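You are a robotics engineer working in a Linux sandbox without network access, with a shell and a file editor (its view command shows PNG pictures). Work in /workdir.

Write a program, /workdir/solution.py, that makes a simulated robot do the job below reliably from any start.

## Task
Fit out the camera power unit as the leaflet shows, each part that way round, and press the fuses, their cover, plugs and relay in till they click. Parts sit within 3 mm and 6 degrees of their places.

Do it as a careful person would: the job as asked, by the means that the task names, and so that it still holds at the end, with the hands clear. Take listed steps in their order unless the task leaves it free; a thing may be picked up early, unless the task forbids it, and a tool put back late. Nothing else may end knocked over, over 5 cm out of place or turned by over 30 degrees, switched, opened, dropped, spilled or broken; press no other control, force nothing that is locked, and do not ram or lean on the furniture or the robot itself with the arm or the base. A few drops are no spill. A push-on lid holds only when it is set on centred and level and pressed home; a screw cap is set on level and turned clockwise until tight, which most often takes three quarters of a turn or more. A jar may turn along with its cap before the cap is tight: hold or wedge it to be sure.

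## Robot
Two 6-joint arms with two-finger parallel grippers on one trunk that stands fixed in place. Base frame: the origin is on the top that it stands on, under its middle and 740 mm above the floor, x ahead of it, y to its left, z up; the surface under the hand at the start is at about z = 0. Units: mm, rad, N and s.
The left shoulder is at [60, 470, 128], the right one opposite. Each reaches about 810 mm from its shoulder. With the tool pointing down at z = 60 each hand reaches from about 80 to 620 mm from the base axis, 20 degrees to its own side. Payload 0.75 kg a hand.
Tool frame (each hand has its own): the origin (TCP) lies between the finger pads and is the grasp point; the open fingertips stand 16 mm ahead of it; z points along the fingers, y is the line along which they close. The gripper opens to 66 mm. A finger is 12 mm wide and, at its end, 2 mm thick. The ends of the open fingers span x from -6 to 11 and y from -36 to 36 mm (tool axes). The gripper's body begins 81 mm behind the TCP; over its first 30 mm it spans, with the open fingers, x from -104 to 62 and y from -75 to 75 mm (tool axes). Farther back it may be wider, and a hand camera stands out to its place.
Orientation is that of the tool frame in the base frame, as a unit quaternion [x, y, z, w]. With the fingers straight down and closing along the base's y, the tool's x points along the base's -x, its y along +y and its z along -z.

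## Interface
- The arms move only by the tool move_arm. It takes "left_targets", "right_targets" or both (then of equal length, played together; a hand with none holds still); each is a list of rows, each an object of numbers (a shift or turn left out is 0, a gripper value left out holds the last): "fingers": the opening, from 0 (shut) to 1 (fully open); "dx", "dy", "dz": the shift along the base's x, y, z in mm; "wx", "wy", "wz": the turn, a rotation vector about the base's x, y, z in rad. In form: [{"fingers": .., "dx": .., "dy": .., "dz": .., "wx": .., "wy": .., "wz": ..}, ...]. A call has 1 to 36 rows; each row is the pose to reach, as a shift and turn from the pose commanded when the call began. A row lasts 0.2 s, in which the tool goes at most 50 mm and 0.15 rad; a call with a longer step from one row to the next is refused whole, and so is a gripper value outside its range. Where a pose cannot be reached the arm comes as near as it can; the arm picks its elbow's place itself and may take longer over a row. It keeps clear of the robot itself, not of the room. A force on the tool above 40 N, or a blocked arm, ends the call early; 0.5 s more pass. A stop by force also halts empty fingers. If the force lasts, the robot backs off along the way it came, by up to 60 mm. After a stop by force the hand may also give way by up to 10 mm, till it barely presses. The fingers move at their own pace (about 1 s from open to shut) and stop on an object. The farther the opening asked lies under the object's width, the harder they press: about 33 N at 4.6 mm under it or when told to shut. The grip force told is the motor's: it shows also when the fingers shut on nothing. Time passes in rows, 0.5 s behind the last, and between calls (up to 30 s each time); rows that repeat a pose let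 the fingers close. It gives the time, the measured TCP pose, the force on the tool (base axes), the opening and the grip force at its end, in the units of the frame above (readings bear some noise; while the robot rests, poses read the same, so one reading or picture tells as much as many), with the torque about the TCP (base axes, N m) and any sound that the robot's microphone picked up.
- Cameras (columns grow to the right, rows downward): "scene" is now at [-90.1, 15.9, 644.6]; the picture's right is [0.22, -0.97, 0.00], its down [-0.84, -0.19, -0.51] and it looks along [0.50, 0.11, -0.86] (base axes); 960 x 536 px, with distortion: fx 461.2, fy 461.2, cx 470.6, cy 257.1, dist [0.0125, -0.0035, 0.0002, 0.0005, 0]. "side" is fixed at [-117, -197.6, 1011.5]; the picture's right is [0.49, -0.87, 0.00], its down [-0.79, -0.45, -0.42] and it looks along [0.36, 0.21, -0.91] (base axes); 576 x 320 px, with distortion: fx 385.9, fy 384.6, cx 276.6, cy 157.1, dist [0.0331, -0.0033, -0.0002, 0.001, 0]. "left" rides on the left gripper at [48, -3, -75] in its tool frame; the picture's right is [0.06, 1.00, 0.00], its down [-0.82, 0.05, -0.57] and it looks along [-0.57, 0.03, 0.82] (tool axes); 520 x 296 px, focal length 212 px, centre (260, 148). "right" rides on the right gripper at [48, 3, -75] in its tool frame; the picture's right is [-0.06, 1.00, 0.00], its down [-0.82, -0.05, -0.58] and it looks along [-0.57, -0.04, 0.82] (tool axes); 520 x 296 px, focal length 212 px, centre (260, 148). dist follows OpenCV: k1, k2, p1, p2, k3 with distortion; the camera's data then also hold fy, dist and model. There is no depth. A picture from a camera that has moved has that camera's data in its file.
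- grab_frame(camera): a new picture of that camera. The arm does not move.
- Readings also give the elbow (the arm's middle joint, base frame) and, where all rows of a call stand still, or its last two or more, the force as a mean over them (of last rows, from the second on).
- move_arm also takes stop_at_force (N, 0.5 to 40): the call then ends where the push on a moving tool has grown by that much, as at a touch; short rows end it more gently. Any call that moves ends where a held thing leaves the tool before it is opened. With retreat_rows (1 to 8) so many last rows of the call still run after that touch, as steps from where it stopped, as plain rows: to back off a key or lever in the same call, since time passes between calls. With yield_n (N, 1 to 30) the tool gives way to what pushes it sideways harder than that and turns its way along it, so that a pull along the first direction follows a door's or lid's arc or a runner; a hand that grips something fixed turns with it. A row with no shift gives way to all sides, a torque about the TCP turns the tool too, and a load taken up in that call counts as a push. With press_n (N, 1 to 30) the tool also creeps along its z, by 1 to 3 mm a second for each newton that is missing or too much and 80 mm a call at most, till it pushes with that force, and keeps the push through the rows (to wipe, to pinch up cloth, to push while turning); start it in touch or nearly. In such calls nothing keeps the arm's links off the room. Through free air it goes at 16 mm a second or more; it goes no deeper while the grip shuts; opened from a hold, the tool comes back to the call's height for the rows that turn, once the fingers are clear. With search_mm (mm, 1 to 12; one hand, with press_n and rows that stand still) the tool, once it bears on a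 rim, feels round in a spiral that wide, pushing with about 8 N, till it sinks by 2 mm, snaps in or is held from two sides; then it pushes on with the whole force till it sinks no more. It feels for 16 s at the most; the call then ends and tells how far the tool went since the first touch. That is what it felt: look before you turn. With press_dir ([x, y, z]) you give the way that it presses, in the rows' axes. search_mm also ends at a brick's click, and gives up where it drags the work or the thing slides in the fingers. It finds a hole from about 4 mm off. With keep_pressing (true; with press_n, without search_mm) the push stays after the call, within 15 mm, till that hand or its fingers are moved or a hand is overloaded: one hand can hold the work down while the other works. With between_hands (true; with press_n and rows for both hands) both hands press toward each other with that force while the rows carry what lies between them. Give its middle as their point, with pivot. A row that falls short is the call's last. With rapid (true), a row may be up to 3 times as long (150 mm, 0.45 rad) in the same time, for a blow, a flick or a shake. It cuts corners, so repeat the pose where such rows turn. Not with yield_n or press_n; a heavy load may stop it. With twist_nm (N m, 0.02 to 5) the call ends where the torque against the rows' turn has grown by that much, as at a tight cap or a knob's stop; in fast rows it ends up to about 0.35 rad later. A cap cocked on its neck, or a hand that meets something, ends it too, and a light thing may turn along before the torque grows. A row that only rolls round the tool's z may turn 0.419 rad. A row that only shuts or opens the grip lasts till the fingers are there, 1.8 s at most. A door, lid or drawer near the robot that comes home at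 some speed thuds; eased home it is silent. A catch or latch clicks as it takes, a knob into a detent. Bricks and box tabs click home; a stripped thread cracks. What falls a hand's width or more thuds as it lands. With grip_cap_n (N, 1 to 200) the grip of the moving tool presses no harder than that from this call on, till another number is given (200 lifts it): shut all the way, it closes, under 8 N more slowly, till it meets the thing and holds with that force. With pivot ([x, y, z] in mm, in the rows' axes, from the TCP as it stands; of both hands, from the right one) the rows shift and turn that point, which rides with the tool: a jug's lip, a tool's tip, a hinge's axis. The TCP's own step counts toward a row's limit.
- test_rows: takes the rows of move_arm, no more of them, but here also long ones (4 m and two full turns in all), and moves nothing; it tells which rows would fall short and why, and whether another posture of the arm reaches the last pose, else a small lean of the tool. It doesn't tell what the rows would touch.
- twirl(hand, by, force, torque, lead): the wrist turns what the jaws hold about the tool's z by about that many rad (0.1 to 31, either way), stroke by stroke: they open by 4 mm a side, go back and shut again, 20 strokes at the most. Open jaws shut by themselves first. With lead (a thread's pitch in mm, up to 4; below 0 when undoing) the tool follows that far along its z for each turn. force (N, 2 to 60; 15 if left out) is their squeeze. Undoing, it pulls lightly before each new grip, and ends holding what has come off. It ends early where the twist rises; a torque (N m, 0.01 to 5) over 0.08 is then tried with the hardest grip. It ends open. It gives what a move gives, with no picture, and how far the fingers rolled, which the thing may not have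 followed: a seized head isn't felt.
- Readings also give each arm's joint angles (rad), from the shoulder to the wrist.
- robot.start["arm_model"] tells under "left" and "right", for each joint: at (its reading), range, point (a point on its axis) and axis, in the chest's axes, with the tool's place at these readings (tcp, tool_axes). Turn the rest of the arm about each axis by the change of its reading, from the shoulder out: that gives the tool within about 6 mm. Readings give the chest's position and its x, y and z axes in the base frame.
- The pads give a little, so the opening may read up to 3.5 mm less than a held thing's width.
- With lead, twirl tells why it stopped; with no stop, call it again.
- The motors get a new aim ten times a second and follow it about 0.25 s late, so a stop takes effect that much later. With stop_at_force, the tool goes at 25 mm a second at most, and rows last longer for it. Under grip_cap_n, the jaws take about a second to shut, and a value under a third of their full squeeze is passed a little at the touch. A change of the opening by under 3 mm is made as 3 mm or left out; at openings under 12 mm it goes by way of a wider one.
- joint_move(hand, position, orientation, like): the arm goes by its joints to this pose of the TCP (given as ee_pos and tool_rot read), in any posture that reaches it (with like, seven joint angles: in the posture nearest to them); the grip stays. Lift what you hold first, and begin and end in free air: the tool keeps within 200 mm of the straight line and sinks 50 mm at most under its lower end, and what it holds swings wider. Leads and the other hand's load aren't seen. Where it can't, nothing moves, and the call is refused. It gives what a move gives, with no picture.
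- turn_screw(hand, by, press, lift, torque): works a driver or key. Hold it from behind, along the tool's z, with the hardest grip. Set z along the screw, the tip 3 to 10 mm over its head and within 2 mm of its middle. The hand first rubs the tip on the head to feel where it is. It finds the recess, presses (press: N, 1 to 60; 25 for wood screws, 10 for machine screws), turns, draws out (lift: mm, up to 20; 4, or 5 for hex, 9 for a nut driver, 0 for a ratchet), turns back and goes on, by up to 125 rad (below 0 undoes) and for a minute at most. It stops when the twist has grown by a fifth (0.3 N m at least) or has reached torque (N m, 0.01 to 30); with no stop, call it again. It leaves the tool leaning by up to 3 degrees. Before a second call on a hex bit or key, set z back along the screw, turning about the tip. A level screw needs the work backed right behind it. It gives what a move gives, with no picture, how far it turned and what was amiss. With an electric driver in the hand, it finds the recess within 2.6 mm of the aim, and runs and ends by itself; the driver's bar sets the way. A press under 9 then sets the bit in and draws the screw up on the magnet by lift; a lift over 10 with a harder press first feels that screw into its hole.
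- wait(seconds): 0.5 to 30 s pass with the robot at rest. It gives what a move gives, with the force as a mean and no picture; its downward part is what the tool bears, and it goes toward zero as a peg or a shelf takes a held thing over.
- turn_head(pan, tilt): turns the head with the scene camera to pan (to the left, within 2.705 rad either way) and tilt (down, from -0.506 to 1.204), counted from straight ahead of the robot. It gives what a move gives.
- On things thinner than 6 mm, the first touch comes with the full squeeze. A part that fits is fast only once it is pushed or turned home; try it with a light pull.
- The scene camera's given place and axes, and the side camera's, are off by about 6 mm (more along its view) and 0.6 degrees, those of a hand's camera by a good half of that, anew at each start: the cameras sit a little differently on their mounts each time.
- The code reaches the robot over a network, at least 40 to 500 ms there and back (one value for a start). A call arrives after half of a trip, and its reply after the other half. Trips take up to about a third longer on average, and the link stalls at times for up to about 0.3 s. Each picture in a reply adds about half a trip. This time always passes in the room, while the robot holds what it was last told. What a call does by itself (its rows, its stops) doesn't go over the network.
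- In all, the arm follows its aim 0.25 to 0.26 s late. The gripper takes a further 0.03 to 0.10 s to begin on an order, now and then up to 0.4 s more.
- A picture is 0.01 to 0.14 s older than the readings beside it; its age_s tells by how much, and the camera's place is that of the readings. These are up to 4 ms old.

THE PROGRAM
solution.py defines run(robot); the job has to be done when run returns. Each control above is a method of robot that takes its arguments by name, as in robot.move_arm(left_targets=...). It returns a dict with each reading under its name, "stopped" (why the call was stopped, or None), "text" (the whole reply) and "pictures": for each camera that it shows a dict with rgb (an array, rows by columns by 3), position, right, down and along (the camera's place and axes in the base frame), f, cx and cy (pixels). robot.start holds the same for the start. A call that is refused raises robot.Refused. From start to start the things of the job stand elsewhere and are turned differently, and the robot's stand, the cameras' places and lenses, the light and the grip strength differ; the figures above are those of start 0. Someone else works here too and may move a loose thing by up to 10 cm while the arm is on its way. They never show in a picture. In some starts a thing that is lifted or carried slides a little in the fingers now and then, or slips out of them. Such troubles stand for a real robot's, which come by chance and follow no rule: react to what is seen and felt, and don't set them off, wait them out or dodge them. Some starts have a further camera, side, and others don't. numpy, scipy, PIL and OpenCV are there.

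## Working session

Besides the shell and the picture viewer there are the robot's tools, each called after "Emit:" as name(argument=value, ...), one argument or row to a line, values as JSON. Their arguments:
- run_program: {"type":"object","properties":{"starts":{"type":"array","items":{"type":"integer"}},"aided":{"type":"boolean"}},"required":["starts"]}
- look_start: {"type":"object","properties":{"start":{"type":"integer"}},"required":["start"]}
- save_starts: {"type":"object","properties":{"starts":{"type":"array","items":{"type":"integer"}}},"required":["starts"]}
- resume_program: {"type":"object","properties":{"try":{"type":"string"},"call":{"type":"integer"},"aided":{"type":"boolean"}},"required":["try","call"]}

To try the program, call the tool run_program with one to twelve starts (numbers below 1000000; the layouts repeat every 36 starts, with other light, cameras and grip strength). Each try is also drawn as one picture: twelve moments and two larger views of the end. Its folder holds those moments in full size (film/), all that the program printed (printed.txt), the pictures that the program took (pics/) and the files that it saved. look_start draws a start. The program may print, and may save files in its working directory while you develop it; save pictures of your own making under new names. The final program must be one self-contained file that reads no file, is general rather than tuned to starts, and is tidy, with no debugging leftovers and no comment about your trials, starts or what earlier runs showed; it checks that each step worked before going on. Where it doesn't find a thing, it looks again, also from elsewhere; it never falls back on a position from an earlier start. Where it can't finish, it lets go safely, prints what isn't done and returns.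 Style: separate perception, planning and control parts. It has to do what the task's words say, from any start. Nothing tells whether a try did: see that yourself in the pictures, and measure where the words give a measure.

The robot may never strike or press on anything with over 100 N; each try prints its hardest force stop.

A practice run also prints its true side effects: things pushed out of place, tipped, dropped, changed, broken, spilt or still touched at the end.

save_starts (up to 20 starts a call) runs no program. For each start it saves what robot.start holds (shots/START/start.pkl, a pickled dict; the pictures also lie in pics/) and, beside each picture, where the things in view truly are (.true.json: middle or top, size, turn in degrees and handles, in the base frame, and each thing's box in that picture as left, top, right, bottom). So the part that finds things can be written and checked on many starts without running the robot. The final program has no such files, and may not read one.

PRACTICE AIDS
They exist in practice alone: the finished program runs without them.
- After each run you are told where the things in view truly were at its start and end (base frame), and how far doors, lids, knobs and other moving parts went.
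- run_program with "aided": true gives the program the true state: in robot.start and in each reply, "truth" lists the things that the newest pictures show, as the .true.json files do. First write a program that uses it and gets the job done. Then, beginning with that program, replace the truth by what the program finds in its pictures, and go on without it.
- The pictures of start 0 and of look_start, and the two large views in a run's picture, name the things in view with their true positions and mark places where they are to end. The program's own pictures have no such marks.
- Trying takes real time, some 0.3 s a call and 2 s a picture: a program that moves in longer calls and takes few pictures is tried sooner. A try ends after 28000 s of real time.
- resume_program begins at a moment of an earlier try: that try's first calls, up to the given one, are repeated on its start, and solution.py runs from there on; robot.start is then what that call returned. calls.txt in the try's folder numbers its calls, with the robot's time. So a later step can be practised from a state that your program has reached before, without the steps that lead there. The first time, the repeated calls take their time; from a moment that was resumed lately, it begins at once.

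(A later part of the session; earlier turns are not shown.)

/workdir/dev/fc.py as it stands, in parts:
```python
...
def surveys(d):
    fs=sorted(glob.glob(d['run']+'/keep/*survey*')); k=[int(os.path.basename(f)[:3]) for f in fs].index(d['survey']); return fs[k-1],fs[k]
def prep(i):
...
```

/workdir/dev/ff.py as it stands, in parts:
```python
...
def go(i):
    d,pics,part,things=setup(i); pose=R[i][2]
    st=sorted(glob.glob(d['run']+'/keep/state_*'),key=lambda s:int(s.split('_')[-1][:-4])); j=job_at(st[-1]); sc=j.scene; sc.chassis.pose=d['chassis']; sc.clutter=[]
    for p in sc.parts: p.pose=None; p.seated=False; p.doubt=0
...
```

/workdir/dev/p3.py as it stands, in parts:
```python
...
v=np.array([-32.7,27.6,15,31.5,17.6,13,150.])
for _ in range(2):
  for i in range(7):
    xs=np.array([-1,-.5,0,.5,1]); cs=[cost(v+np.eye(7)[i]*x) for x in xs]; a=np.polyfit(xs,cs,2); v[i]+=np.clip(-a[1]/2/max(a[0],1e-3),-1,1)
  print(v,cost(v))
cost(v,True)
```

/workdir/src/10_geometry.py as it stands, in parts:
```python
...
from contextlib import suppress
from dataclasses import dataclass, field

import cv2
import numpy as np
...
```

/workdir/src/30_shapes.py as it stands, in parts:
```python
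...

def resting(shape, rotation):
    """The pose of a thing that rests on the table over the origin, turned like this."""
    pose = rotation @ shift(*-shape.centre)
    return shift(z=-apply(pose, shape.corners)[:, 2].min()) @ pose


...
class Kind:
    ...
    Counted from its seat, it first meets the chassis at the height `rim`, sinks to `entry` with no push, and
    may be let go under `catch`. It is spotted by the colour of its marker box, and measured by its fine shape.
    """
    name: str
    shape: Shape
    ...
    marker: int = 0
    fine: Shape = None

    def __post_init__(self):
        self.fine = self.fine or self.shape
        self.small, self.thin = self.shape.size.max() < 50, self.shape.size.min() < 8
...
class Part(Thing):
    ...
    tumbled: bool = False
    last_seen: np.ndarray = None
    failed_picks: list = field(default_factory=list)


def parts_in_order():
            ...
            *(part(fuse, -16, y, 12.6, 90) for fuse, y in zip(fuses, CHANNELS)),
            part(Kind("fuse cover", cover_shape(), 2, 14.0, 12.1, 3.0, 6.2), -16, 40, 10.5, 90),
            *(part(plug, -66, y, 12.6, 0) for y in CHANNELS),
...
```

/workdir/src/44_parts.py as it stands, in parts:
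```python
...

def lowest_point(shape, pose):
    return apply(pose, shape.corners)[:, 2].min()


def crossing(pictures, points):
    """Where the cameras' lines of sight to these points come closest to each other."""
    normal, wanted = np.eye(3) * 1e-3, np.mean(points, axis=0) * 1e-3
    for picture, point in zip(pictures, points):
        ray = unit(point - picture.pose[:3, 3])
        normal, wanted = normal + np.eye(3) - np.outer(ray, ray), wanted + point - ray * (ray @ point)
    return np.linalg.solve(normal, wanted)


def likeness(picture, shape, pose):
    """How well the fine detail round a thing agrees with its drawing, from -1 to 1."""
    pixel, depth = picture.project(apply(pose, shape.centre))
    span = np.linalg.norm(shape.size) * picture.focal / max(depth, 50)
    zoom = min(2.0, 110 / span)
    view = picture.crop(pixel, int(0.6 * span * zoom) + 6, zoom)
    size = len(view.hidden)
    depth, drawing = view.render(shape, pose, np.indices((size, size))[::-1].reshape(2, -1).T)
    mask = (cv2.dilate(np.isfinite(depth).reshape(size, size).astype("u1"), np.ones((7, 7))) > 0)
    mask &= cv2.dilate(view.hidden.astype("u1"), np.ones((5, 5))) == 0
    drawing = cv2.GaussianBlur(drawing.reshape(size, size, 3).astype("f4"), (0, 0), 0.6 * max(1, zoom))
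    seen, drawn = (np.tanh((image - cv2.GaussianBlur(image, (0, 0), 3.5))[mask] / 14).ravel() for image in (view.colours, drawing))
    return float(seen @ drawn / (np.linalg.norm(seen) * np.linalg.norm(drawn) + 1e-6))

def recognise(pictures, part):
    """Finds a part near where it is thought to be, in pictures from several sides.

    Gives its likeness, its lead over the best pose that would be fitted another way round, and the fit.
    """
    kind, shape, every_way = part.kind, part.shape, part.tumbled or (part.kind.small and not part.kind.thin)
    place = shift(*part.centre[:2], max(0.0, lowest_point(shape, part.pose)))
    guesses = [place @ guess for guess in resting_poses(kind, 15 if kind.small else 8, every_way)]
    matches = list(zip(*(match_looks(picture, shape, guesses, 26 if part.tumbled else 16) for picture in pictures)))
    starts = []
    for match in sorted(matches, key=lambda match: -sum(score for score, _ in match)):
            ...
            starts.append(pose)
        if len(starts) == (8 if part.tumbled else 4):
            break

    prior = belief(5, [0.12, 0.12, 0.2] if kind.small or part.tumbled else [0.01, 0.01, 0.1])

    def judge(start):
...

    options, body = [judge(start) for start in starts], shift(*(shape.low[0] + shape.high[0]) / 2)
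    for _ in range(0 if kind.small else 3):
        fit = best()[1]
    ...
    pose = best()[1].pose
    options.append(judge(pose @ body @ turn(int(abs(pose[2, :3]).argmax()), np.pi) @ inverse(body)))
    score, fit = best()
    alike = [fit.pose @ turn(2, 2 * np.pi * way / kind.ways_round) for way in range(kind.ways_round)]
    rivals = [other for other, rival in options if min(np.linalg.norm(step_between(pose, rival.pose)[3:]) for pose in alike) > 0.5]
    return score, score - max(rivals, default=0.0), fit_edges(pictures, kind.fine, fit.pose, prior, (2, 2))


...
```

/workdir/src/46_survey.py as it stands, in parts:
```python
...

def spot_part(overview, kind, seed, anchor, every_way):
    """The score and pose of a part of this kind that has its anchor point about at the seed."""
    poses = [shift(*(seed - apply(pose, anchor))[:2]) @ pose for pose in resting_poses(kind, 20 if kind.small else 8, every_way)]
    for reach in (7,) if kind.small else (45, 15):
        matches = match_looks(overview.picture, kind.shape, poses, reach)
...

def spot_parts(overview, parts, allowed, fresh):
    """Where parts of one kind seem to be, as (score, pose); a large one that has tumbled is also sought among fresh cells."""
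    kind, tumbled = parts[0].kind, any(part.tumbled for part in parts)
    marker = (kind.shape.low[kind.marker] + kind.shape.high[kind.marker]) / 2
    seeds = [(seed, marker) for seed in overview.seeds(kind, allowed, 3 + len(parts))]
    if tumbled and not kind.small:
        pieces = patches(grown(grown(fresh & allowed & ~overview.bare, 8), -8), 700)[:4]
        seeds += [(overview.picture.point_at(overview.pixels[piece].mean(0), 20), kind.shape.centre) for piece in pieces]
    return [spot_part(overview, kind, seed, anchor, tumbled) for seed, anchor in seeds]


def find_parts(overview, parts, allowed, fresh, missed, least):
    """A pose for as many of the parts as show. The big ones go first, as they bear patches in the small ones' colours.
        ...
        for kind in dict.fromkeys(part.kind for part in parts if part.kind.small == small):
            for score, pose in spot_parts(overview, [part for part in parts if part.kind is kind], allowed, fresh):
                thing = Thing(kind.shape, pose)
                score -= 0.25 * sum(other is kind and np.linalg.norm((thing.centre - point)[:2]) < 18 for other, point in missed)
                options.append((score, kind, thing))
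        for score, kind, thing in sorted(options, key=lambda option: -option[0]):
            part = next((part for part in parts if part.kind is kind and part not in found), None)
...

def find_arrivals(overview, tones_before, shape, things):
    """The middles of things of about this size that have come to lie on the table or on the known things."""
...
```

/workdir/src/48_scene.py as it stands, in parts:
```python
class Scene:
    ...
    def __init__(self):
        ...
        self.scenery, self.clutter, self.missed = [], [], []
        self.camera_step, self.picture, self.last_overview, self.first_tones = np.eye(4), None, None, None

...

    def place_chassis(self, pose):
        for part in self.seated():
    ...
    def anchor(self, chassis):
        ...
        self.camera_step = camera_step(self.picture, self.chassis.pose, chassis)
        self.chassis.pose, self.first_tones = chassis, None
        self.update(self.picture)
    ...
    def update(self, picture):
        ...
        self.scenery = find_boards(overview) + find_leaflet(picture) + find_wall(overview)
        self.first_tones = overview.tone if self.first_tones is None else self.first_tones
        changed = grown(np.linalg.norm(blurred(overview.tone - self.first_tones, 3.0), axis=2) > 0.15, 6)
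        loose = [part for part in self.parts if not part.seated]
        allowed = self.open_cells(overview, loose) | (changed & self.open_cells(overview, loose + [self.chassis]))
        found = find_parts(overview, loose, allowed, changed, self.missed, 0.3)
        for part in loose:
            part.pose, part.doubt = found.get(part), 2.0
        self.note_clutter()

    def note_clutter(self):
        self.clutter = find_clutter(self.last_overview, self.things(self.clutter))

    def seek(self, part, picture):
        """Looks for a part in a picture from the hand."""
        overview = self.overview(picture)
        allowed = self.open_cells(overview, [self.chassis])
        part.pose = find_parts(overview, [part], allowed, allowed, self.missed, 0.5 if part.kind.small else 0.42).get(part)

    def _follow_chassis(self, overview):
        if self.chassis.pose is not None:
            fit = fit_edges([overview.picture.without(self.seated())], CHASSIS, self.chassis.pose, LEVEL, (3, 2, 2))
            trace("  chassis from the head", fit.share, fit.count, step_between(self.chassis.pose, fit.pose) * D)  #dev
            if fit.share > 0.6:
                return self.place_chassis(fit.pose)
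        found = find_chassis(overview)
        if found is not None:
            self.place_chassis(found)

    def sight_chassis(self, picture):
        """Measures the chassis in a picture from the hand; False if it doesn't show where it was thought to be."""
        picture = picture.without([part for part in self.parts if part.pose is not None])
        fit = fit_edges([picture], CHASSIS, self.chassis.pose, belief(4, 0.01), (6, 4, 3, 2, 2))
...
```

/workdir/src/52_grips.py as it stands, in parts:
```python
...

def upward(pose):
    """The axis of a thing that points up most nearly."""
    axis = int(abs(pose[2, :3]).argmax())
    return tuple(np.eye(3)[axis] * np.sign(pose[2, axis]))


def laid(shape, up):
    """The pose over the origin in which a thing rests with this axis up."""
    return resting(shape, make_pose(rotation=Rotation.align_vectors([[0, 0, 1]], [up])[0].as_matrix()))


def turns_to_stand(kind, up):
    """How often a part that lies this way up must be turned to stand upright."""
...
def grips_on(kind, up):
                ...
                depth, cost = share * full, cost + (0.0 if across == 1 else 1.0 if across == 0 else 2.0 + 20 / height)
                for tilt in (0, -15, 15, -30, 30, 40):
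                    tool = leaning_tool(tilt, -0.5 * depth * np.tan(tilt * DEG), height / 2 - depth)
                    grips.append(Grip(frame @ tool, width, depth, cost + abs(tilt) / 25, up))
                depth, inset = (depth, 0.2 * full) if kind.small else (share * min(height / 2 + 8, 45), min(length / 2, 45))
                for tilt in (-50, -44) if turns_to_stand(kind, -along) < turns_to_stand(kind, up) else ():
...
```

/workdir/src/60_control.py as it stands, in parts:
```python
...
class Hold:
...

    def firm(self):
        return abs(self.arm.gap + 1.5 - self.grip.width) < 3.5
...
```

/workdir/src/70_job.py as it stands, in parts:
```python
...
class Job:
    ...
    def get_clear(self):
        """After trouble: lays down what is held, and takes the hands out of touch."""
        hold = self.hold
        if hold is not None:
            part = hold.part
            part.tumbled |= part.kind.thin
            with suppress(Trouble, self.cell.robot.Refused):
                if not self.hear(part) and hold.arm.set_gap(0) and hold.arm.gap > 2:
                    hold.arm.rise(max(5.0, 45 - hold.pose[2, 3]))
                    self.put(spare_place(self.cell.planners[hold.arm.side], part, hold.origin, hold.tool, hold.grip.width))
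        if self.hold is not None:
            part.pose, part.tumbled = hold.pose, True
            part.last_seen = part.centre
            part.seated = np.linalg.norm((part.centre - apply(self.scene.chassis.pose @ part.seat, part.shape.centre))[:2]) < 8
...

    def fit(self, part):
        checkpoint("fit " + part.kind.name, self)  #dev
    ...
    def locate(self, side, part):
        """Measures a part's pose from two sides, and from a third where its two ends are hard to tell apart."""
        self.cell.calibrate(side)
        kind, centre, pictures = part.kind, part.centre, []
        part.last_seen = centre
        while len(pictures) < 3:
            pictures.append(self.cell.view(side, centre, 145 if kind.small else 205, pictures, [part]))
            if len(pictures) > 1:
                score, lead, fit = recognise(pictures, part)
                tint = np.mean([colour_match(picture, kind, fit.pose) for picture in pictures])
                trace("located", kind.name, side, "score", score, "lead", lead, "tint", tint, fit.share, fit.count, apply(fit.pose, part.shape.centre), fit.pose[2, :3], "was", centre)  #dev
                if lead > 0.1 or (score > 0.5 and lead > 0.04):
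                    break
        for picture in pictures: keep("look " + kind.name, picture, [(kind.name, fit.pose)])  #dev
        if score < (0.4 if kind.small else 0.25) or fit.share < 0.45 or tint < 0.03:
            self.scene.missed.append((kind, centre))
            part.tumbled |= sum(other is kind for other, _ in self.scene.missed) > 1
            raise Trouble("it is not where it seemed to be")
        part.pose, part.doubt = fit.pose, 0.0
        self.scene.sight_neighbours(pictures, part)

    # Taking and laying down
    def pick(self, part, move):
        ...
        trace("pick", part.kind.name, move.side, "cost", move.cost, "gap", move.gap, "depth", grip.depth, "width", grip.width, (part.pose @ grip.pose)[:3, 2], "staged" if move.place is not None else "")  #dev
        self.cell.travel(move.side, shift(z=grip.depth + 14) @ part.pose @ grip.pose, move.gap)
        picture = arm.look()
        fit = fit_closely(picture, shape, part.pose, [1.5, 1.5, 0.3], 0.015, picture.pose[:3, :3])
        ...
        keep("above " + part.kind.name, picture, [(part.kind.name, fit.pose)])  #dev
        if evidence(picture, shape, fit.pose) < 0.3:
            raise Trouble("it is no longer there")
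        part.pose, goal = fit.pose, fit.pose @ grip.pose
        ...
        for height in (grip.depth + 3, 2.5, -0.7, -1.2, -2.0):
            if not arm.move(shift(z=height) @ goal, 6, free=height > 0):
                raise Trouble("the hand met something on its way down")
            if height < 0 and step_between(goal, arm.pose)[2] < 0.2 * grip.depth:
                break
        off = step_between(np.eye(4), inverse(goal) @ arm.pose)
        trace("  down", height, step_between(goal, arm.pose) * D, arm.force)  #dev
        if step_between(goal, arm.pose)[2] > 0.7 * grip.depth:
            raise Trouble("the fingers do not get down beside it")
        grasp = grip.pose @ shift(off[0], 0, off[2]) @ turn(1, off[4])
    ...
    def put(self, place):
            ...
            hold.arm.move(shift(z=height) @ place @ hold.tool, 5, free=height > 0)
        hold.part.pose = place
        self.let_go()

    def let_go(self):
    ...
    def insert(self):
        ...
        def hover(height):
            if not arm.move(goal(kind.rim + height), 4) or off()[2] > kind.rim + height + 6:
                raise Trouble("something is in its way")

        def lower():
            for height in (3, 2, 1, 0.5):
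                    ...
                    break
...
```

```bash
cd /workdir && cat > src/45_fallen.py <<'E'


def draw_all(picture, things, pixels):
    """The depths and colours that several things on the table would give these pixels."""
    depth = picture.pose[2, 3] / np.maximum(-picture.rays(pixels)[:, 2], 1e-3)
    colours = np.tile(OPPONENT @ TABLE, (len(pixels), 1))
    for thing in things:
        own_depth, own_colours = picture.render(thing.shape, thing.pose, pixels)
        nearer = own_depth < depth
        depth[nearer], colours[nearer] = own_depth[nearer], own_colours[nearer]
    return depth, colours


def edge_maps(colours, ways):
    """For each of so many ways across an edge, how clearly each pixel has such an edge: -1 to 1."""
    slopes = np.stack([cv2.Sobel(colours, cv2.CV_32F, *order, scale=0.2) for order in ((1, 0), (0, 1))], -1)
    across = np.array([cv2.GaussianBlur(np.sum((slopes @ (np.cos(angle), np.sin(angle))) ** 2, 2), (0, 0), 0.6)
                       for angle in np.arange(ways) * np.pi / ways])
    beside = np.roll(across, ways // 2, 0)
    return ((across - beside) / (across + beside + 60)).astype("f4")


def colour_odds(tone, colours):
    """How well tones suit colours, with some room for the light and for anything else."""
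    wanted = tones(colours)
    strength = np.linalg.norm(wanted[..., 1:], axis=-1)
    along = np.sum(tone[..., 1:] * unit(wanted[..., 1:] + 1e-6), -1)
    misses = ((tone[..., 0] - wanted[..., 0]) / 0.45) ** 2 + ((along - 0.85 * strength) / (0.3 * strength + 0.1)) ** 2
    misses += (np.sum(tone[..., 1:] ** 2, -1) - along ** 2) / (0.12 * strength + 0.1) ** 2
    return np.exp(-0.5 * misses) + 0.15


def widened(image):
    return cv2.dilate(image, np.ones((3, 3)))


class Closeup:
    """A picture round a place, as maps of what speaks for a part's edges and colours and isn't due to the known things."""

    WAYS, SIZE = 12, 36

    def __init__(self, picture, shape, point, reach, things):
        self.shape, self.point, self.scale = shape, point, self.SIZE / np.linalg.norm(shape.size)
        self.slide = int(1.5 * reach * self.scale)
        pixel, depth = picture.project(point)
        self.view = view = picture.crop(pixel, int(0.75 * self.SIZE) + self.slide, self.scale * depth / picture.focal)
        depth, drawn = draw_all(view, things, np.indices(view.hidden.shape)[::-1].reshape(2, -1).T)
        self.depth = depth.reshape(view.hidden.shape)
        drawn = cv2.GaussianBlur(drawn.reshape(view.colours.shape).astype("f4"), (0, 0), 0.8)
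        tone = tones(view.colours)
        tone[..., 0] -= np.median((tone - tones(drawn))[..., 0])
        in_view = cv2.dilate(view.hidden.astype("u1"), np.ones((5, 5))) == 0
        edges = edge_maps(view.colours, self.WAYS) * in_view
        edges -= 0.7 * np.clip(np.minimum([widened(way) for way in edge_maps(drawn, self.WAYS)], edges), 0, 1)
        self.palette = np.unique(np.vstack([shape.colours * (1 - shape.shade * share) for share in (0, 0.5, 1)]), axis=0)
        odds = np.array([colour_odds(tone, colour) for colour in self.palette]) / widened(colour_odds(tone, drawn))
        colours = (np.log(odds) * in_view / 2).astype("f4")
        wide = np.array([cv2.GaussianBlur(widened(way), (0, 0), 0.8) for way in edges])
        self.maps, self.rough_maps = np.concatenate([edges, colours]), np.concatenate([wide - wide.mean(), colours])

    def marks(self, pose):
        """The part at this pose as points of its edges and its faces: their maps, pixels, weights and depths."""
        view, shape = self.view, self.shape
        points = apply(pose, shape.points)
        pixels, depth = view.project(points)
        tangents = view.project(points + shape.tangents @ pose[:3, :3].T)[0] - pixels
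        normals, low, high = 0.4 * unit(tangents[:, ::-1] * [1, -1]), pixels.min(0), pixels.max(0)
        sides, side_colours = map(np.array, zip(*(view.render(shape, pose, pixels + gap) for gap in (normals, -normals))))
        shown = (sides.max(0) > depth - 0.5 - 2 / self.scale) & (sides.min(0) > depth - 4 / self.scale)
        shown &= (np.linalg.norm(side_colours[0] - side_colours[1], axis=1) > 9) | np.isinf(sides).any(0)
        ways = np.round(heading(normals[shown].T) / np.pi * self.WAYS).astype(int) % self.WAYS
        inside = np.mgrid[low[0] + 1:high[0]:2.0, low[1] + 1:high[1]:2.0].reshape(2, -1).T
        inner_depth, colours = view.render(shape, pose, inside)
        met = np.isfinite(inner_depth)
        shades = np.linalg.norm(colours[met, None] - self.palette, axis=2).argmin(1)
        weights = np.r_[np.linalg.norm(tangents[shown], axis=1) / (2 * self.SIZE), np.full(met.sum(), 10 / self.SIZE ** 2)]
        return (np.r_[ways, self.WAYS + shades], np.vstack([pixels[shown], inside[met]]), weights.astype("f4"),
                np.r_[depth[shown], inner_depth[met]])

    def slides(self, shifts):
        """Which of the slides over the picture each shift of the part gives."""
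        slides = self.view.project(self.point + shifts)[0] - self.view.project(self.point)[0]
        return np.clip(np.round(slides).astype(int) + self.slide, 0, 2 * self.slide) @ (1, 2 * self.slide + 1)

    def rough_scores(self, pose):
        """The score of the part at about this pose, for each slide over the picture."""
        maps, pixels, weights, _ = self.marks(pose)
        windows = np.lib.stride_tricks.sliding_window_view(self.rough_maps, (2 * self.slide + 1,) * 2, (1, 2))
        corners = np.clip(np.round(pixels).astype(int) - self.slide, 0, windows.shape[1] - 1)
        return weights @ windows[maps, corners[:, 1], corners[:, 0]].reshape(len(maps), -1)

    def score(self, pose):
        maps, pixels, weights, depth = self.marks(pose)
        size = len(self.depth)
        pixels = np.clip(pixels, 0, size - 1)
        shown = depth < self.depth[tuple(np.round(pixels).astype(int).T[::-1])] + 3
        return float(weights * shown @ self.view.sample(pixels + maps[:, None] * (0, size), self.maps.reshape(-1, size)))


def tumbles(kind):
    """Turns, some 20 degrees apart, in which a part may have come to lie."""
    heights, rounds = np.linspace(-0.99, 0.99, 100), 2.4 * np.arange(100)
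    ups = np.vstack([np.eye(3), -np.eye(3), np.c_[(np.sqrt(1 - heights ** 2) * [np.cos(rounds), np.sin(rounds)]).T, heights]])
    ups = ups[np.mod(heading(ups.T) + 0.01, 2 * np.pi) < 2 * np.pi / kind.ways_round]
    return [turn(2, yaw * DEG) @ laid(kind.shape, up) for up in ups for yaw in range(0, 360, 20)]


def recognise_fallen(pictures, part, things):
    """Finds a part that lies any way up, or leans, among known things; gives its pose or None."""
    kind, shape, point = part.kind, part.shape, part.centre
    reach = 13 + 0.15 * np.linalg.norm(shape.size)
    closeups = [Closeup(picture, shape, point, reach, things) for picture in pictures]
    steps = np.arange(-reach, reach, 1.2 / closeups[0].scale)
    shifts = np.stack(np.meshgrid(steps, steps, steps), -1).reshape(-1, 3)
    shifts = shifts[(np.linalg.norm(shifts, axis=1) < 1.25 * reach) & (shifts[:, 2] > 1 - point[2])]
    slides, guesses = [closeup.slides(shifts) for closeup in closeups], []
    for pose in tumbles(kind):
        pose = shift(*(point - apply(pose, shape.centre))) @ pose
        scores = sum(closeup.rough_scores(pose)[chosen] for closeup, chosen in zip(closeups, slides))
        guesses.append((scores.max(), shift(*shifts[scores.argmax()]) @ pose))

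    def judge(pose):
        prior = held_at(belief(2 / closeups[0].scale, 0.12), pose[:3, :3] @ shape.centre)
        pose = fit_edges(pictures, shape, pose, prior, (5, 4, 3, 2) if kind.small else (12, 9, 6, 4, 3, 2), edges_in_clutter).pose
        pose = fit_edges(pictures, shape, pose, prior, (2, 2), edges_as_seen).pose
        afloat = min(clearances(things, apply(pose, shape.points), np.zeros(len(shape.points))).min(), lowest_point(shape, pose))
        return np.mean([closeup.score(pose) for closeup in closeups]) - 0.04 * np.clip(abs(afloat) - 1.5, 0, 8), pose

    options = [judge(pose) for _, pose in sorted(guesses, key=lambda guess: -guess[0])[:16]]
    pose = max(options, key=lambda option: option[0])[1]
    options += [judge(pose @ half_turn(shape, axis)) for axis in range(3)]
    score, pose = max(options, key=lambda option: option[0])
    tint = np.mean([colour_match(picture, kind, pose) for picture in pictures])
    trace("fallen", kind.name, "score", score, "tint", tint, apply(pose, shape.centre), pose[2, :3], "was", point)  #dev
    LAST[:] = score, pose  #dev
    return pose if score > (0.25 if kind.small else 0.18) and tint > 0.1 else None
LAST = []  #dev
E
python3 - <<'E'
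import sys; sys.path.insert(0,'dev')
from ed import sub
# shapes helpers
sub('30_shapes.py','''def resting(shape, rotation):
    """The pose of a thing that rests on the table over the origin, turned like this."""
    pose = rotation @ shift(*-shape.centre)
    return shift(z=-apply(pose, shape.corners)[:, 2].min()) @ pose
''','''def lowest_point(shape, pose):
    return apply(pose, shape.corners)[:, 2].min()


def resting(shape, rotation):
    """The pose of a thing that rests on the table over the origin, turned like this."""
    pose = rotation @ shift(*-shape.centre)
    return shift(z=-lowest_point(shape, pose)) @ pose


def laid(shape, up):
    """The pose over the origin in which a thing rests with this axis up."""
    return resting(shape, make_pose(rotation=Rotation.align_vectors([[0, 0, 1]], [up])[0].as_matrix()))


def upward(pose):
    """The axis of a thing that points up most nearly."""
    axis = int(abs(pose[2, :3]).argmax())
    return tuple(np.eye(3)[axis] * np.sign(pose[2, axis]))


def half_turn(shape, axis):
    """The half turn about one of a part's own axes that leaves its first box in place."""
    body = shift(*(shape.low[0] + shape.high[0]) / 2)
    return body @ turn(axis, np.pi) @ inverse(body)
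''')
sub('52_grips.py','''def upward(pose):
    """The axis of a thing that points up most nearly."""
    axis = int(abs(pose[2, :3]).argmax())
    return tuple(np.eye(3)[axis] * np.sign(pose[2, axis]))


def laid(shape, up):
    """The pose over the origin in which a thing rests with this axis up."""
    return resting(shape, make_pose(rotation=Rotation.align_vectors([[0, 0, 1]], [up])[0].as_matrix()))


''','')
sub('44_parts.py','''def lowest_point(shape, pose):
    return apply(pose, shape.corners)[:, 2].min()


''','')
sub('44_parts.py','''    """Finds a part near where it is thought to be, in pictures from several sides.

    Gives its likeness, its lead over the best pose that would be fitted another way round, and the fit.
    """
    kind, shape, every_way = part.kind, part.shape, part.tumbled or (part.kind.small and not part.kind.thin)
    place = shift(*part.centre[:2], max(0.0, lowest_point(shape, part.pose)))
    guesses = [place @ guess for guess in resting_poses(kind, 15 if kind.small else 8, every_way)]
    matches = list(zip(*(match_looks(picture, shape, guesses, 26 if part.tumbled else 16) for picture in pictures)))
''','''    """Finds a part that rests on the table near where it is thought to be, in pictures from several sides.

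    Gives its pose or None, and whether that clearly beats any pose that would be fitted another way round.
    """
    kind, shape = part.kind, part.shape
    place = shift(*part.centre[:2], max(0.0, lowest_point(shape, part.pose)))
    guesses = [place @ guess for guess in resting_poses(kind, 15 if kind.small else 8, kind.small and not kind.thin)]
    matches = list(zip(*(match_looks(picture, shape, guesses, 16) for picture in pictures)))
''')
sub('44_parts.py','''        if len(starts) == (8 if part.tumbled else 4):
            break

    prior = belief(5, [0.12, 0.12, 0.2] if kind.small or part.tumbled else [0.01, 0.01, 0.1])
''','''        if len(starts) == 4:
            break

    prior = belief(5, [0.12, 0.12, 0.2] if kind.small else [0.01, 0.01, 0.1])
''')
sub('44_parts.py','''    options, body = [judge(start) for start in starts], shift(*(shape.low[0] + shape.high[0]) / 2)
''','''    options = [judge(start) for start in starts]
''')
sub('44_parts.py','''    options.append(judge(pose @ body @ turn(int(abs(pose[2, :3]).argmax()), np.pi) @ inverse(body)))
''','''    options.append(judge(pose @ half_turn(shape, int(abs(pose[2, :3]).argmax()))))
''')
sub('44_parts.py','''    return score, score - max(rivals, default=0.0), fit_edges(pictures, kind.fine, fit.pose, prior, (2, 2))
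''','''    lead, fit = score - max(rivals, default=0.0), fit_edges(pictures, kind.fine, fit.pose, prior, (2, 2))
    tint = np.mean([colour_match(picture, kind, fit.pose) for picture in pictures])
    trace("located", kind.name, "score", score, "lead", lead, "tint", tint, fit.share, fit.count, apply(fit.pose, shape.centre), fit.pose[2, :3], "was", part.centre)  #dev
    if score < (0.4 if kind.small else 0.25) or fit.share < 0.45 or tint < 0.03:
        return None, False
    return fit.pose, lead > (0.04 if score > 0.5 else 0.1)
''')
# survey
sub('46_survey.py','''def spot_parts(overview, parts, allowed, fresh):
    """Where parts of one kind seem to be, as (score, pose); a large one that has tumbled is also sought among fresh cells."""
    kind, tumbled = parts[0].kind, any(part.tumbled for part in parts)
    marker = (kind.shape.low[kind.marker] + kind.shape.high[kind.marker]) / 2
    seeds = [(seed, marker) for seed in overview.seeds(kind, allowed, 3 + len(parts))]
    if tumbled and not kind.small:
        pieces = patches(grown(grown(fresh & allowed & ~overview.bare, 8), -8), 700)[:4]
        seeds += [(overview.picture.point_at(overview.pixels[piece].mean(0), 20), kind.shape.centre) for piece in pieces]
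    return [spot_part(overview, kind, seed, anchor, tumbled) for seed, anchor in seeds]


def find_parts(overview, parts, allowed, fresh, missed, least):''','''def find_parts(overview, parts, allowed, missed, least):''')
sub('46_survey.py','''            for score, pose in spot_parts(overview, [part for part in parts if part.kind is kind], allowed, fresh):
                thing = Thing(kind.shape, pose)
                score -= 0.25 * sum(other is kind and np.linalg.norm((thing.centre - point)[:2]) < 18 for other, point in missed)
                options.append((score, kind, thing))
''','''            alike = [part for part in parts if part.kind is kind]
            for seed in overview.seeds(kind, allowed, 3 + len(alike)):
                score, pose = spot_part(overview, kind, seed, any(part.tumbled for part in alike))
                thing = Thing(kind.shape, pose)
                options.append((score - 0.25 * misses_at(missed, kind, thing.centre), kind, thing))
''')
sub('46_survey.py','''def spot_part(overview, kind, seed, anchor, every_way):
    """The score and pose of a part of this kind that has its anchor point about at the seed."""
    poses = [shift(*(seed - apply(pose, anchor))[:2]) @ pose for pose in resting_poses(kind, 20 if kind.small else 8, every_way)]
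''','''def spot_part(overview, kind, seed, every_way):
    """The score and pose of a part of this kind that has its marker about at the seed."""
    marker = (kind.shape.low[kind.marker] + kind.shape.high[kind.marker]) / 2
    poses = [shift(*(seed - apply(pose, marker))[:2]) @ pose for pose in resting_poses(kind, 20 if kind.small else 8, every_way)]
''')
sub('46_survey.py','''def find_parts(overview, parts, allowed, missed, least):
    """A pose for as many of the parts as show. The big ones go first, as they bear patches in the small ones' colours.

    A place where a closer look has missed a kind, given as (kind, point), counts for less.
    """
''','''def misses_at(missed, kind, place):
    """How often a closer look has missed this kind of part at this place; each miss is given as (kind, point)."""
    return sum(other is kind and np.linalg.norm((place - point)[:2]) < 18 for other, point in missed)


def find_parts(overview, parts, allowed, missed, least):
    """A pose for as many of the parts as show. The big ones go first, as they bear patches in the small ones' colours."""
''')
# scene
sub('48_scene.py','self.camera_step, self.picture, self.last_overview, self.first_tones = np.eye(4), None, None, None','self.camera_step, self.picture, self.last_overview, self.tones_before = np.eye(4), None, None, {}')
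sub('48_scene.py','self.chassis.pose, self.first_tones = chassis, None','self.chassis.pose, self.tones_before = chassis, {}')
sub('48_scene.py','''        self.first_tones = overview.tone if self.first_tones is None else self.first_tones
        changed = grown(np.linalg.norm(blurred(overview.tone - self.first_tones, 3.0), axis=2) > 0.15, 6)
        loose = [part for part in self.parts if not part.seated]
        allowed = self.open_cells(overview, loose) | (changed & self.open_cells(overview, loose + [self.chassis]))
        found = find_parts(overview, loose, allowed, changed, self.missed, 0.3)
        for part in loose:
            part.pose, part.doubt = found.get(part), 2.0
        self.note_clutter()
''','''        loose = [part for part in self.parts if not part.seated]
        found = find_parts(overview, loose, self.open_cells(overview, loose), self.missed, 0.3)
        for part in loose:
            part.pose, part.doubt = found.get(part), 2.0
            if part.last_seen is None:
                self.tones_before[part] = overview.tone
        for part in loose:
            if part.tumbled and part in self.tones_before and part.last_seen is not None:
                self._follow_fall(part)
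        self.note_clutter()

    def _follow_fall(self, part):
        """Takes a part that got away to lie where something new shows near its last known place, or else right there."""
        def way_to(place):
            return np.linalg.norm((place - part.last_seen)[:2])

        places = find_arrivals(self.last_overview, self.tones_before[part], part.shape, self.backdrop())
        places = [place for place in sorted(places, key=way_to) if way_to(place) < 170
                  and all(np.linalg.norm(place - other.centre) > 9 for other in self.seated())]
        if part.pose is None:
            places.append(ground_under(part.last_seen, self.backdrop()) + [0, 0, part.shape.size.min() / 2])
        place = next((place for place in places if not misses_at(self.missed, part.kind, place)), None)
        trace("  arrivals", *places, "last seen", part.last_seen)  #dev
        if place is not None:
            for other in self.parts:
                if not other.seated and other.pose is not None and np.linalg.norm((other.centre - place)[:2]) < 12:
                    other.pose = part.pose if other.kind is part.kind else None
            part.pose = shift(*(place - part.shape.centre))
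''')
sub('48_scene.py','''    def place_chassis(self, pose):''','''    def backdrop(self):
        """The things that a part may lie on or against, and whose looks are known."""
        return [self.chassis] + self.stand() + self.seated()

    def place_chassis(self, pose):''')
sub('48_scene.py','find_parts(overview, [part], allowed, allowed, self.missed,','find_parts(overview, [part], allowed, self.missed,')
sub('46_survey.py','''def find_arrivals(''','''def ground_under(point, things):
    """The point on the table or on one of the things straight under this one."""
    above = np.r_[point[:2], 300.0]
    falls = [thing.shape.cast(apply(inverse(thing.pose), above), -thing.pose[2:3, :3])[0][0] for thing in things]
    return above - [0, 0, min(falls + [above[2]])]


def find_arrivals(''')
# job
sub('70_job.py','''        """Measures a part's pose from two sides, and from a third where its two ends are hard to tell apart."""
        self.cell.calibrate(side)
        kind, centre, pictures = part.kind, part.centre, []
        part.last_seen = centre
        while len(pictures) < 3:
            pictures.append(self.cell.view(side, centre, 145 if kind.small else 205, pictures, [part]))
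            if len(pictures) > 1:
                score, lead, fit = recognise(pictures, part)
                tint = np.mean([colour_match(picture, kind, fit.pose) for picture in pictures])
                trace("located", kind.name, side, "score", score, "lead", lead, "tint", tint, fit.share, fit.count, apply(fit.pose, part.shape.centre), fit.pose[2, :3], "was", centre)  #dev
                if lead > 0.1 or (score > 0.5 and lead > 0.04):
                    break
        for picture in pictures: keep("look " + kind.name, picture, [(kind.name, fit.pose)])  #dev
        if score < (0.4 if kind.small else 0.25) or fit.share < 0.45 or tint < 0.03:
            self.scene.missed.append((kind, centre))
            part.tumbled |= sum(other is kind for other, _ in self.scene.missed) > 1
            raise Trouble("it is not where it seemed to be")
        part.pose, part.doubt = fit.pose, 0.0
        self.scene.sight_neighbours(pictures, part)
''','''        """Measures a part's pose from two sides, and from a third where it has tumbled or doesn't show clearly."""
        self.cell.calibrate(side)
        kind, pictures, pose, clear = part.kind, [], None, False
        while len(pictures) < 3 and not clear:
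            pictures.append(self.cell.view(side, part.centre, 145 if kind.small else 205, pictures, [part]))
            if len(pictures) > 1 and not part.tumbled:
                pose, clear = recognise(pictures, part)
        if pose is None:
            pose = recognise_fallen(pictures, part, self.scene.backdrop())
            part.tumbled |= pose is not None
        for picture in pictures: keep("look " + kind.name, picture, [(kind.name, part.pose if pose is None else pose)])  #dev
        if pose is None:
            self.scene.missed.append((kind, part.centre))
            part.tumbled |= sum(other is kind for other, _ in self.scene.missed) > 1
            raise Trouble("it is not where it seemed to be")
        if kind.hollow and pose[:3, 2] @ part.laid[:3, 2] < 0:
            pose = pose @ half_turn(part.shape, 0)
        part.pose, part.doubt = pose, 0.0
        part.last_seen = part.centre
        self.scene.sight_neighbours(pictures, part)
''')
sub('30_shapes.py','''    may be let go under `catch`. It is spotted by the colour of its marker box, and measured by its fine shape.
''','''    may be let go under `catch`. It is spotted by the colour of its marker box, and measured by its fine shape.
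    A hollow part is clear, so that pictures don't tell its open side.
''')
sub('30_shapes.py','''    fine: Shape = None

''','''    fine: Shape = None
    hollow: bool = False

''')
sub('30_shapes.py','''    last_seen: np.ndarray = None
''','''    last_seen: np.ndarray = None
    laid: np.ndarray = field(default_factory=lambda: np.eye(4))
''')
sub('30_shapes.py','2, 14.0, 12.1, 3.0, 6.2)','2, 14.0, 12.1, 3.0, 6.2, hollow=True)')
sub('70_job.py','''        hold.part.pose = place
        self.let_go()
''','''        hold.part.pose = hold.part.laid = place
        hold.part.last_seen = hold.part.centre
        self.let_go()
''')
sub('70_job.py','''        self.cell.travel(move.side, shift(z=grip.depth + 14) @ part.pose @ grip.pose, move.gap)
''','''        away = part.pose[:3, :3] @ upward(part.pose)
        self.cell.travel(move.side, shift(*(grip.depth + 14) * away) @ part.pose @ grip.pose, move.gap)
''')
sub('70_job.py','''        if evidence(picture, shape, fit.pose) < 0.3:
''','''        if evidence(picture, shape, fit.pose) < (0.18 if part.tumbled else 0.3):
''')
sub('70_job.py','''            if not arm.move(shift(z=height) @ goal, 6, free=height > 0):
                raise Trouble("the hand met something on its way down")
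            if height < 0 and step_between(goal, arm.pose)[2] < 0.2 * grip.depth:
                break
''','''            if not arm.move(shift(*height * away) @ goal, 6, free=height > 0):
                raise Trouble("the hand met something on its way down")
            short = step_between(goal, arm.pose)[:3] @ away
            if height < 0 and short < 0.2 * grip.depth:
                break
''')
sub('70_job.py','''        if step_between(goal, arm.pose)[2] > 0.7 * grip.depth:
''','''        if short > 0.7 * grip.depth:
''')
E
grep -n "first_tones" -r src dev/devtools.py
```

```text
dev/devtools.py:38:           cal=set(c.calibrated),parked=set(c.parked),chassis=s.chassis.pose,step=s.camera_step,tones=None if s.first_tones is None else s.first_tones.astype('f2'),
dev/devtools.py:44:    s.first_tones=None if d['tones'] is None else d['tones'].astype('f4')
```

```bash
cd /workdir && python3 - <<'E'
import sys; sys.path.insert(0,'dev')
from ed import sub
sub('48_scene.py','self.camera_step, self.picture, self.last_overview, self.tones_before = np.eye(4), None, None, {}','self.camera_step, self.picture, self.last_overview = np.eye(4), None, None')
sub('48_scene.py','self.chassis.pose, self.tones_before = chassis, {}','self.chassis.pose = chassis')
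sub('48_scene.py','''            if part.last_seen is None:
                self.tones_before[part] = overview.tone
        for part in loose:
            if part.tumbled and part in self.tones_before and part.last_seen is not None:
                self._follow_fall(part)
''','''        for part in loose:
            if part.last_seen is None:
                part.table_before = overview.tone
            elif part.tumbled:
                self._follow_fall(part)
''')
sub('48_scene.py','self.tones_before[part]','part.table_before')
sub('30_shapes.py','''    last_seen: np.ndarray = None
''','''    last_seen: np.ndarray = None
    table_before: np.ndarray = None
''')
sub('70_job.py','''        part.pose, part.doubt = pose, 0.0
        part.last_seen = part.centre
''','''        part.pose, part.last_seen = pose, apply(pose, part.shape.centre)
        if part.tumbled and part.doubt:
            self.scene.note_clutter()
        part.doubt = 0.0
''')
sub('70_job.py','''        hold = self.hold
        if hold is not None:
            part = hold.part
            part.tumbled |= part.kind.thin
            with suppress(Trouble, self.cell.robot.Refused):
                if not self.hear(part) and hold.arm.set_gap(0) and hold.arm.gap > 2:
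                    hold.arm.rise(max(5.0, 45 - hold.pose[2, 3]))
                    self.put(spare_place(self.cell.planners[hold.arm.side], part, hold.origin, hold.tool, hold.grip.width))
        if self.hold is not None:
            part.pose, part.tumbled = hold.pose, True
''','''        for _ in range(2):
            with suppress(Trouble, self.cell.robot.Refused):
                self.lay_aside()
        if self.hold is not None:
            part = self.hold.part
            part.pose, part.tumbled = self.hold.pose, True
''')
sub('70_job.py','''    def fit(self, part):''','''    def lay_aside(self):
        hold = self.hold
        if hold is not None and not self.hear(hold.part) and hold.arm.set_gap(0) and hold.arm.gap > 2:
            hold.part.tumbled |= hold.part.kind.thin or hold.loose
            hold.arm.rise(max(5.0, 45 - hold.pose[2, 3]))
            self.put(spare_place(self.cell.planners[hold.arm.side], hold.part, hold.origin, hold.tool, hold.grip.width))

    def fit(self, part):''')
sub('70_job.py','''            if not arm.move(goal(kind.rim + height), 4) or off()[2] > kind.rim + height + 6:
                raise Trouble("something is in its way")
''','''            if not arm.move(goal(kind.rim + height), 4) or off()[2] > kind.rim + height + 6:
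                blocked()

        def blocked():
            if kind.hollow and part.tumbled:
                hold.take_as_upside_down()
            raise Trouble("something is in its way")
''')
sub('70_job.py','''            if not kind.thin and not caught() and off()[2] < kind.rim + 4:
''','''            if kind.hollow and off()[2] > kind.rim + 6:
                blocked()
            if not kind.thin and not caught() and off()[2] < kind.rim + 4:
''')
sub('60_control.py','''    def firm(self):''','''    def take_as_upside_down(self):
        over = half_turn(self.part.shape, 0)
        self.origin, self.grasp, self.tool = self.origin @ over, over @ self.grasp, over @ self.tool

    def firm(self):''')
s=open('dev/devtools.py').read()
s=s.replace("tones=None if s.first_tones is None else s.first_tones.astype('f2'),","tones=None if s.last_overview is None else s.last_overview.tone.astype('f2'),")
s=s.replace("    s.first_tones=None if d['tones'] is None else d['tones'].astype('f4')\n","    for p in s.parts: p.table_before=None if d['tones'] is None else d['tones'].astype('f4')\n")
open('dev/devtools.py','w').write(s)
E
grep -n "def grips_on" -A24 src/52_grips.py | head -5; cat dev/e22.py
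```

```text
31:def grips_on(kind, up):
32-    """The ways to hold a part that lies this way up, the cheapest first."""
33-    low, high = kind.shape.low[0], kind.shape.high[0]
34-    centre = (low + high) / 2 if kind.small else kind.shape.centre
35-    grips = []
import os
_S=os.getcwd().split('_start')[-1]
STATE='/workdir/runs/024_start%s/keep/state_%d.pkl'%(_S,{'3':128,'2':165,'7':173}[_S])
def run(robot):
    robot=Counted(robot); job=resumed(Job(robot)); part=job.hold.part
    job.cell.travel=lambda *a,**k: None
    def out():
        job.left.rise(14,4); part.clicked=False; job.left.sounds.clear(); job.left.move(shift(*np.random.uniform(-3,3,2),10)@job.left.pose,4)
    job.let_go=out
    for k in range(5): job.insert()
```

```bash
cd /workdir && python3 - <<'E'
import sys; sys.path.insert(0,'dev')
from ed import sub
sub('52_grips.py','''                for tilt in (0, -15, 15, -30, 30, 40):
                    tool = leaning_tool(tilt, -0.5 * depth * np.tan(tilt * DEG), height / 2 - depth)
                    grips.append(Grip(frame @ tool, width, depth, cost + abs(tilt) / 25, up))
''','''                for tilt, aside in product((0, -15, 15, -30, 30, 40), (0, -45, 45) if length > 120 else (0,)):
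                    tool = leaning_tool(tilt, aside - 0.5 * depth * np.tan(tilt * DEG), height / 2 - depth)
                    grips.append(Grip(frame @ tool, width, depth, cost + abs(tilt) / 25 + abs(aside) / 10, up))
''')
sub('10_geometry.py','from dataclasses import dataclass, field\n','from dataclasses import dataclass, field\nfrom itertools import product\n')
E
cat > dev/e32.py <<'E'
import os
_S=int(os.getcwd().split('_start')[-1])
def run(robot):
    robot=Counted(robot); job=resumed(Job(robot)); rng=np.random.default_rng(_S+1000); sc=job.scene
    real=job.insert; todo={p for p in sc.parts if rng.random()<(0.8 if not p.kind.small else 0.45)}
    def drop():
        hold=job.hold; part=hold.part; arm=job.left; pl=job.cell.planners['left']; C=sc.chassis.pose
        if part not in todo: return real()
        todo.discard(part)
        way=best_seat(pl,part,C,hold.tool,hold.grip.width)[0] or 0
        goal=shift(z=part.kind.rim+14)@seats_of(part,C)[way]@hold.tool
        balls=np.vstack([hand_balls(arm.gap),load_balls(part.shape,hold.tool)])
        path=pl.route(arm.q,goal,balls,12,24,[part]) or []
        cs=[apply(arm.kinematics.true_pose(q)@inverse(hold.tool),part.shape.centre) for q in path]
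        ok=[i for i,c in enumerate(cs) if np.all(abs(apply(inverse(C),c)[:2])<(105,130))]
        if not ok: return real()
        i=rng.choice(ok); arm.follow(path[:i+1]); job.cell.ways_back.clear()
        arm.set_gap(min(66,hold.grip.width+14)); trace('DROP',part.kind.name,apply(inverse(C),cs[i]))
        raise Trouble('test drop')
    job.insert=drop
    try:
        for part in sc.parts:
            if not job.attempt(job.fit,part): trace('FAILED',part.kind.name); job.get_clear()
    finally:
        job.finish(); judge(robot)
E
python3 build.py dev/e32.py && python3 - <<'E'
import sys; sys.path.insert(0,'dev')
from fh import *
import time
# offline smoke test of the whole find/recognise path
for i in (5,11,83,19):
    d,pics,part,things=setup(i); st=sorted(glob.glob(d['run']+'/keep/state_*'),key=lambda s:int(s.split('_')[-1][:-4])); j=job_at(st[-1]); sc=j.scene
    for p in sc.parts: p.pose=None; p.seated=False; p.last_seen=None
    for p,(n,T) in zip(sc.parts,d['seated']): p.pose=T; p.seated=True
    fs=sorted(glob.glob(d['run']+'/keep/*survey*')); k=[int(os.path.basename(f)[:3]) for f in fs].index(d['survey']); sc.camera_step=np.eye(4)
    sc.update(load(fs[k-1])['p']); part=next(p for p in sc.parts if p.kind.name==d['name'] and not p.seated); part.last_seen=d['at']; part.tumbled=True
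    VERBOSE[0]=True; sc.update(load(fs[k])['p']); t=time.time(); part.pose=recognise_fallen(pics,part,sc.backdrop()); VERBOSE[0]=False; part.doubt=0; sc.note_clutter()
    m=j.handling(part).next_move(['left','right']); print(d['c'],time.time()-t,m and (m.side,m.cost,m.place is None))
E
```

```text
2603 lines
  chassis from the head 0.8260869565217391 209 [-0.01 -0.02  0.   -0.   -0.   -0.  ]
  spotted fuse 45 (299 237) rela 92 (369 273) red  86 (459 77) plug 84 (72 -74) plug 84 (374 -64) plug 80 (434 3) purp 74 (467 100) oran 51 (301 -211)
  arrivals [221.68 180.1   17.31] last seen [212.78 158.52  37.74]
fallen plug score 0.6258213122685751 tint 0.9221307377474846 [219.72 178.73  21.79] [-0.    0.93 -0.38] was [221.68 180.1   17.31]
[218.77 178.71  22.19] 5.016870498657227 ('left', np.float64(3.125), False)
  chassis from the head 0.7847769028871391 299 [-0.04 -0.01 -0.   -0.   -0.   -0.01]
  spotted fuse 89 (435 423) batt 42 (375 87) plug 94 (416 -142) plug 92 (162 55) plug 92 (479 -149) red  89 (380 -126) rela 88 (136 -11) oran 82 (177 -62) plug 81 (85 6) purp 80 (459 55) pink 78 (456 271)
  arrivals [380.87  56.43  29.96] last seen [375.01  51.88  96.96]
fallen battery score 0.3488116121540467 tint 0.5432930652489935 [373.56  48.4   36.7 ] [-0.12  0.    0.99] was [380.87  56.43  29.96]
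[373.21  48.8   36.66] 6.30232834815979 ('left', np.float64(0.009124016488839093), True)
  chassis from the head 0.9027777777777778 195 [-0.    0.01  0.   -0.   -0.    0.01]
  spotted plug 95 (364 -266) plug 95 (384 -216) plug 94 (462 1) plug 87 (103 67) rela 73 (47 -97) oran 49 (226 -73)
  arrivals [327.4    2.1   20.81] [308.07   0.24  24.23] last seen [308.07   0.24  88.86]
fallen fuse cover score 0.32211963335673016 tint 0.9625111459208129 [323.74   1.69  29.58] [-0.09  0.    1.  ] was [327.4    2.1   20.81]
[323.77   1.73  30.15] 2.6180357933044434 ('left', np.float64(4.734205347577868), True)
  chassis from the head 0.8388429752066116 203 [ 0.01 -0.    0.   -0.   -0.   -0.  ]
  spotted fuse 90 (440 381) plug 94 (361 -148) plug 92 (102 -154) rela 91 (97 63) plug 91 (209 -288) plug 88 (154 12) red  88 (447 -48) oran 50 (276 -217)
  arrivals [223.31 123.94  16.23] last seen [220.64 120.19  65.81]
fallen orange fuse score 1.0353445410728455 tint 0.3335253676327834 [224.35 124.32  13.3 ] [ 1.    0.03 -0.02] was [223.31 123.94  16.23]
[224.37 124.75  11.69] 4.506909608840942 ('left', np.float64(3.691167577428555), False)
```

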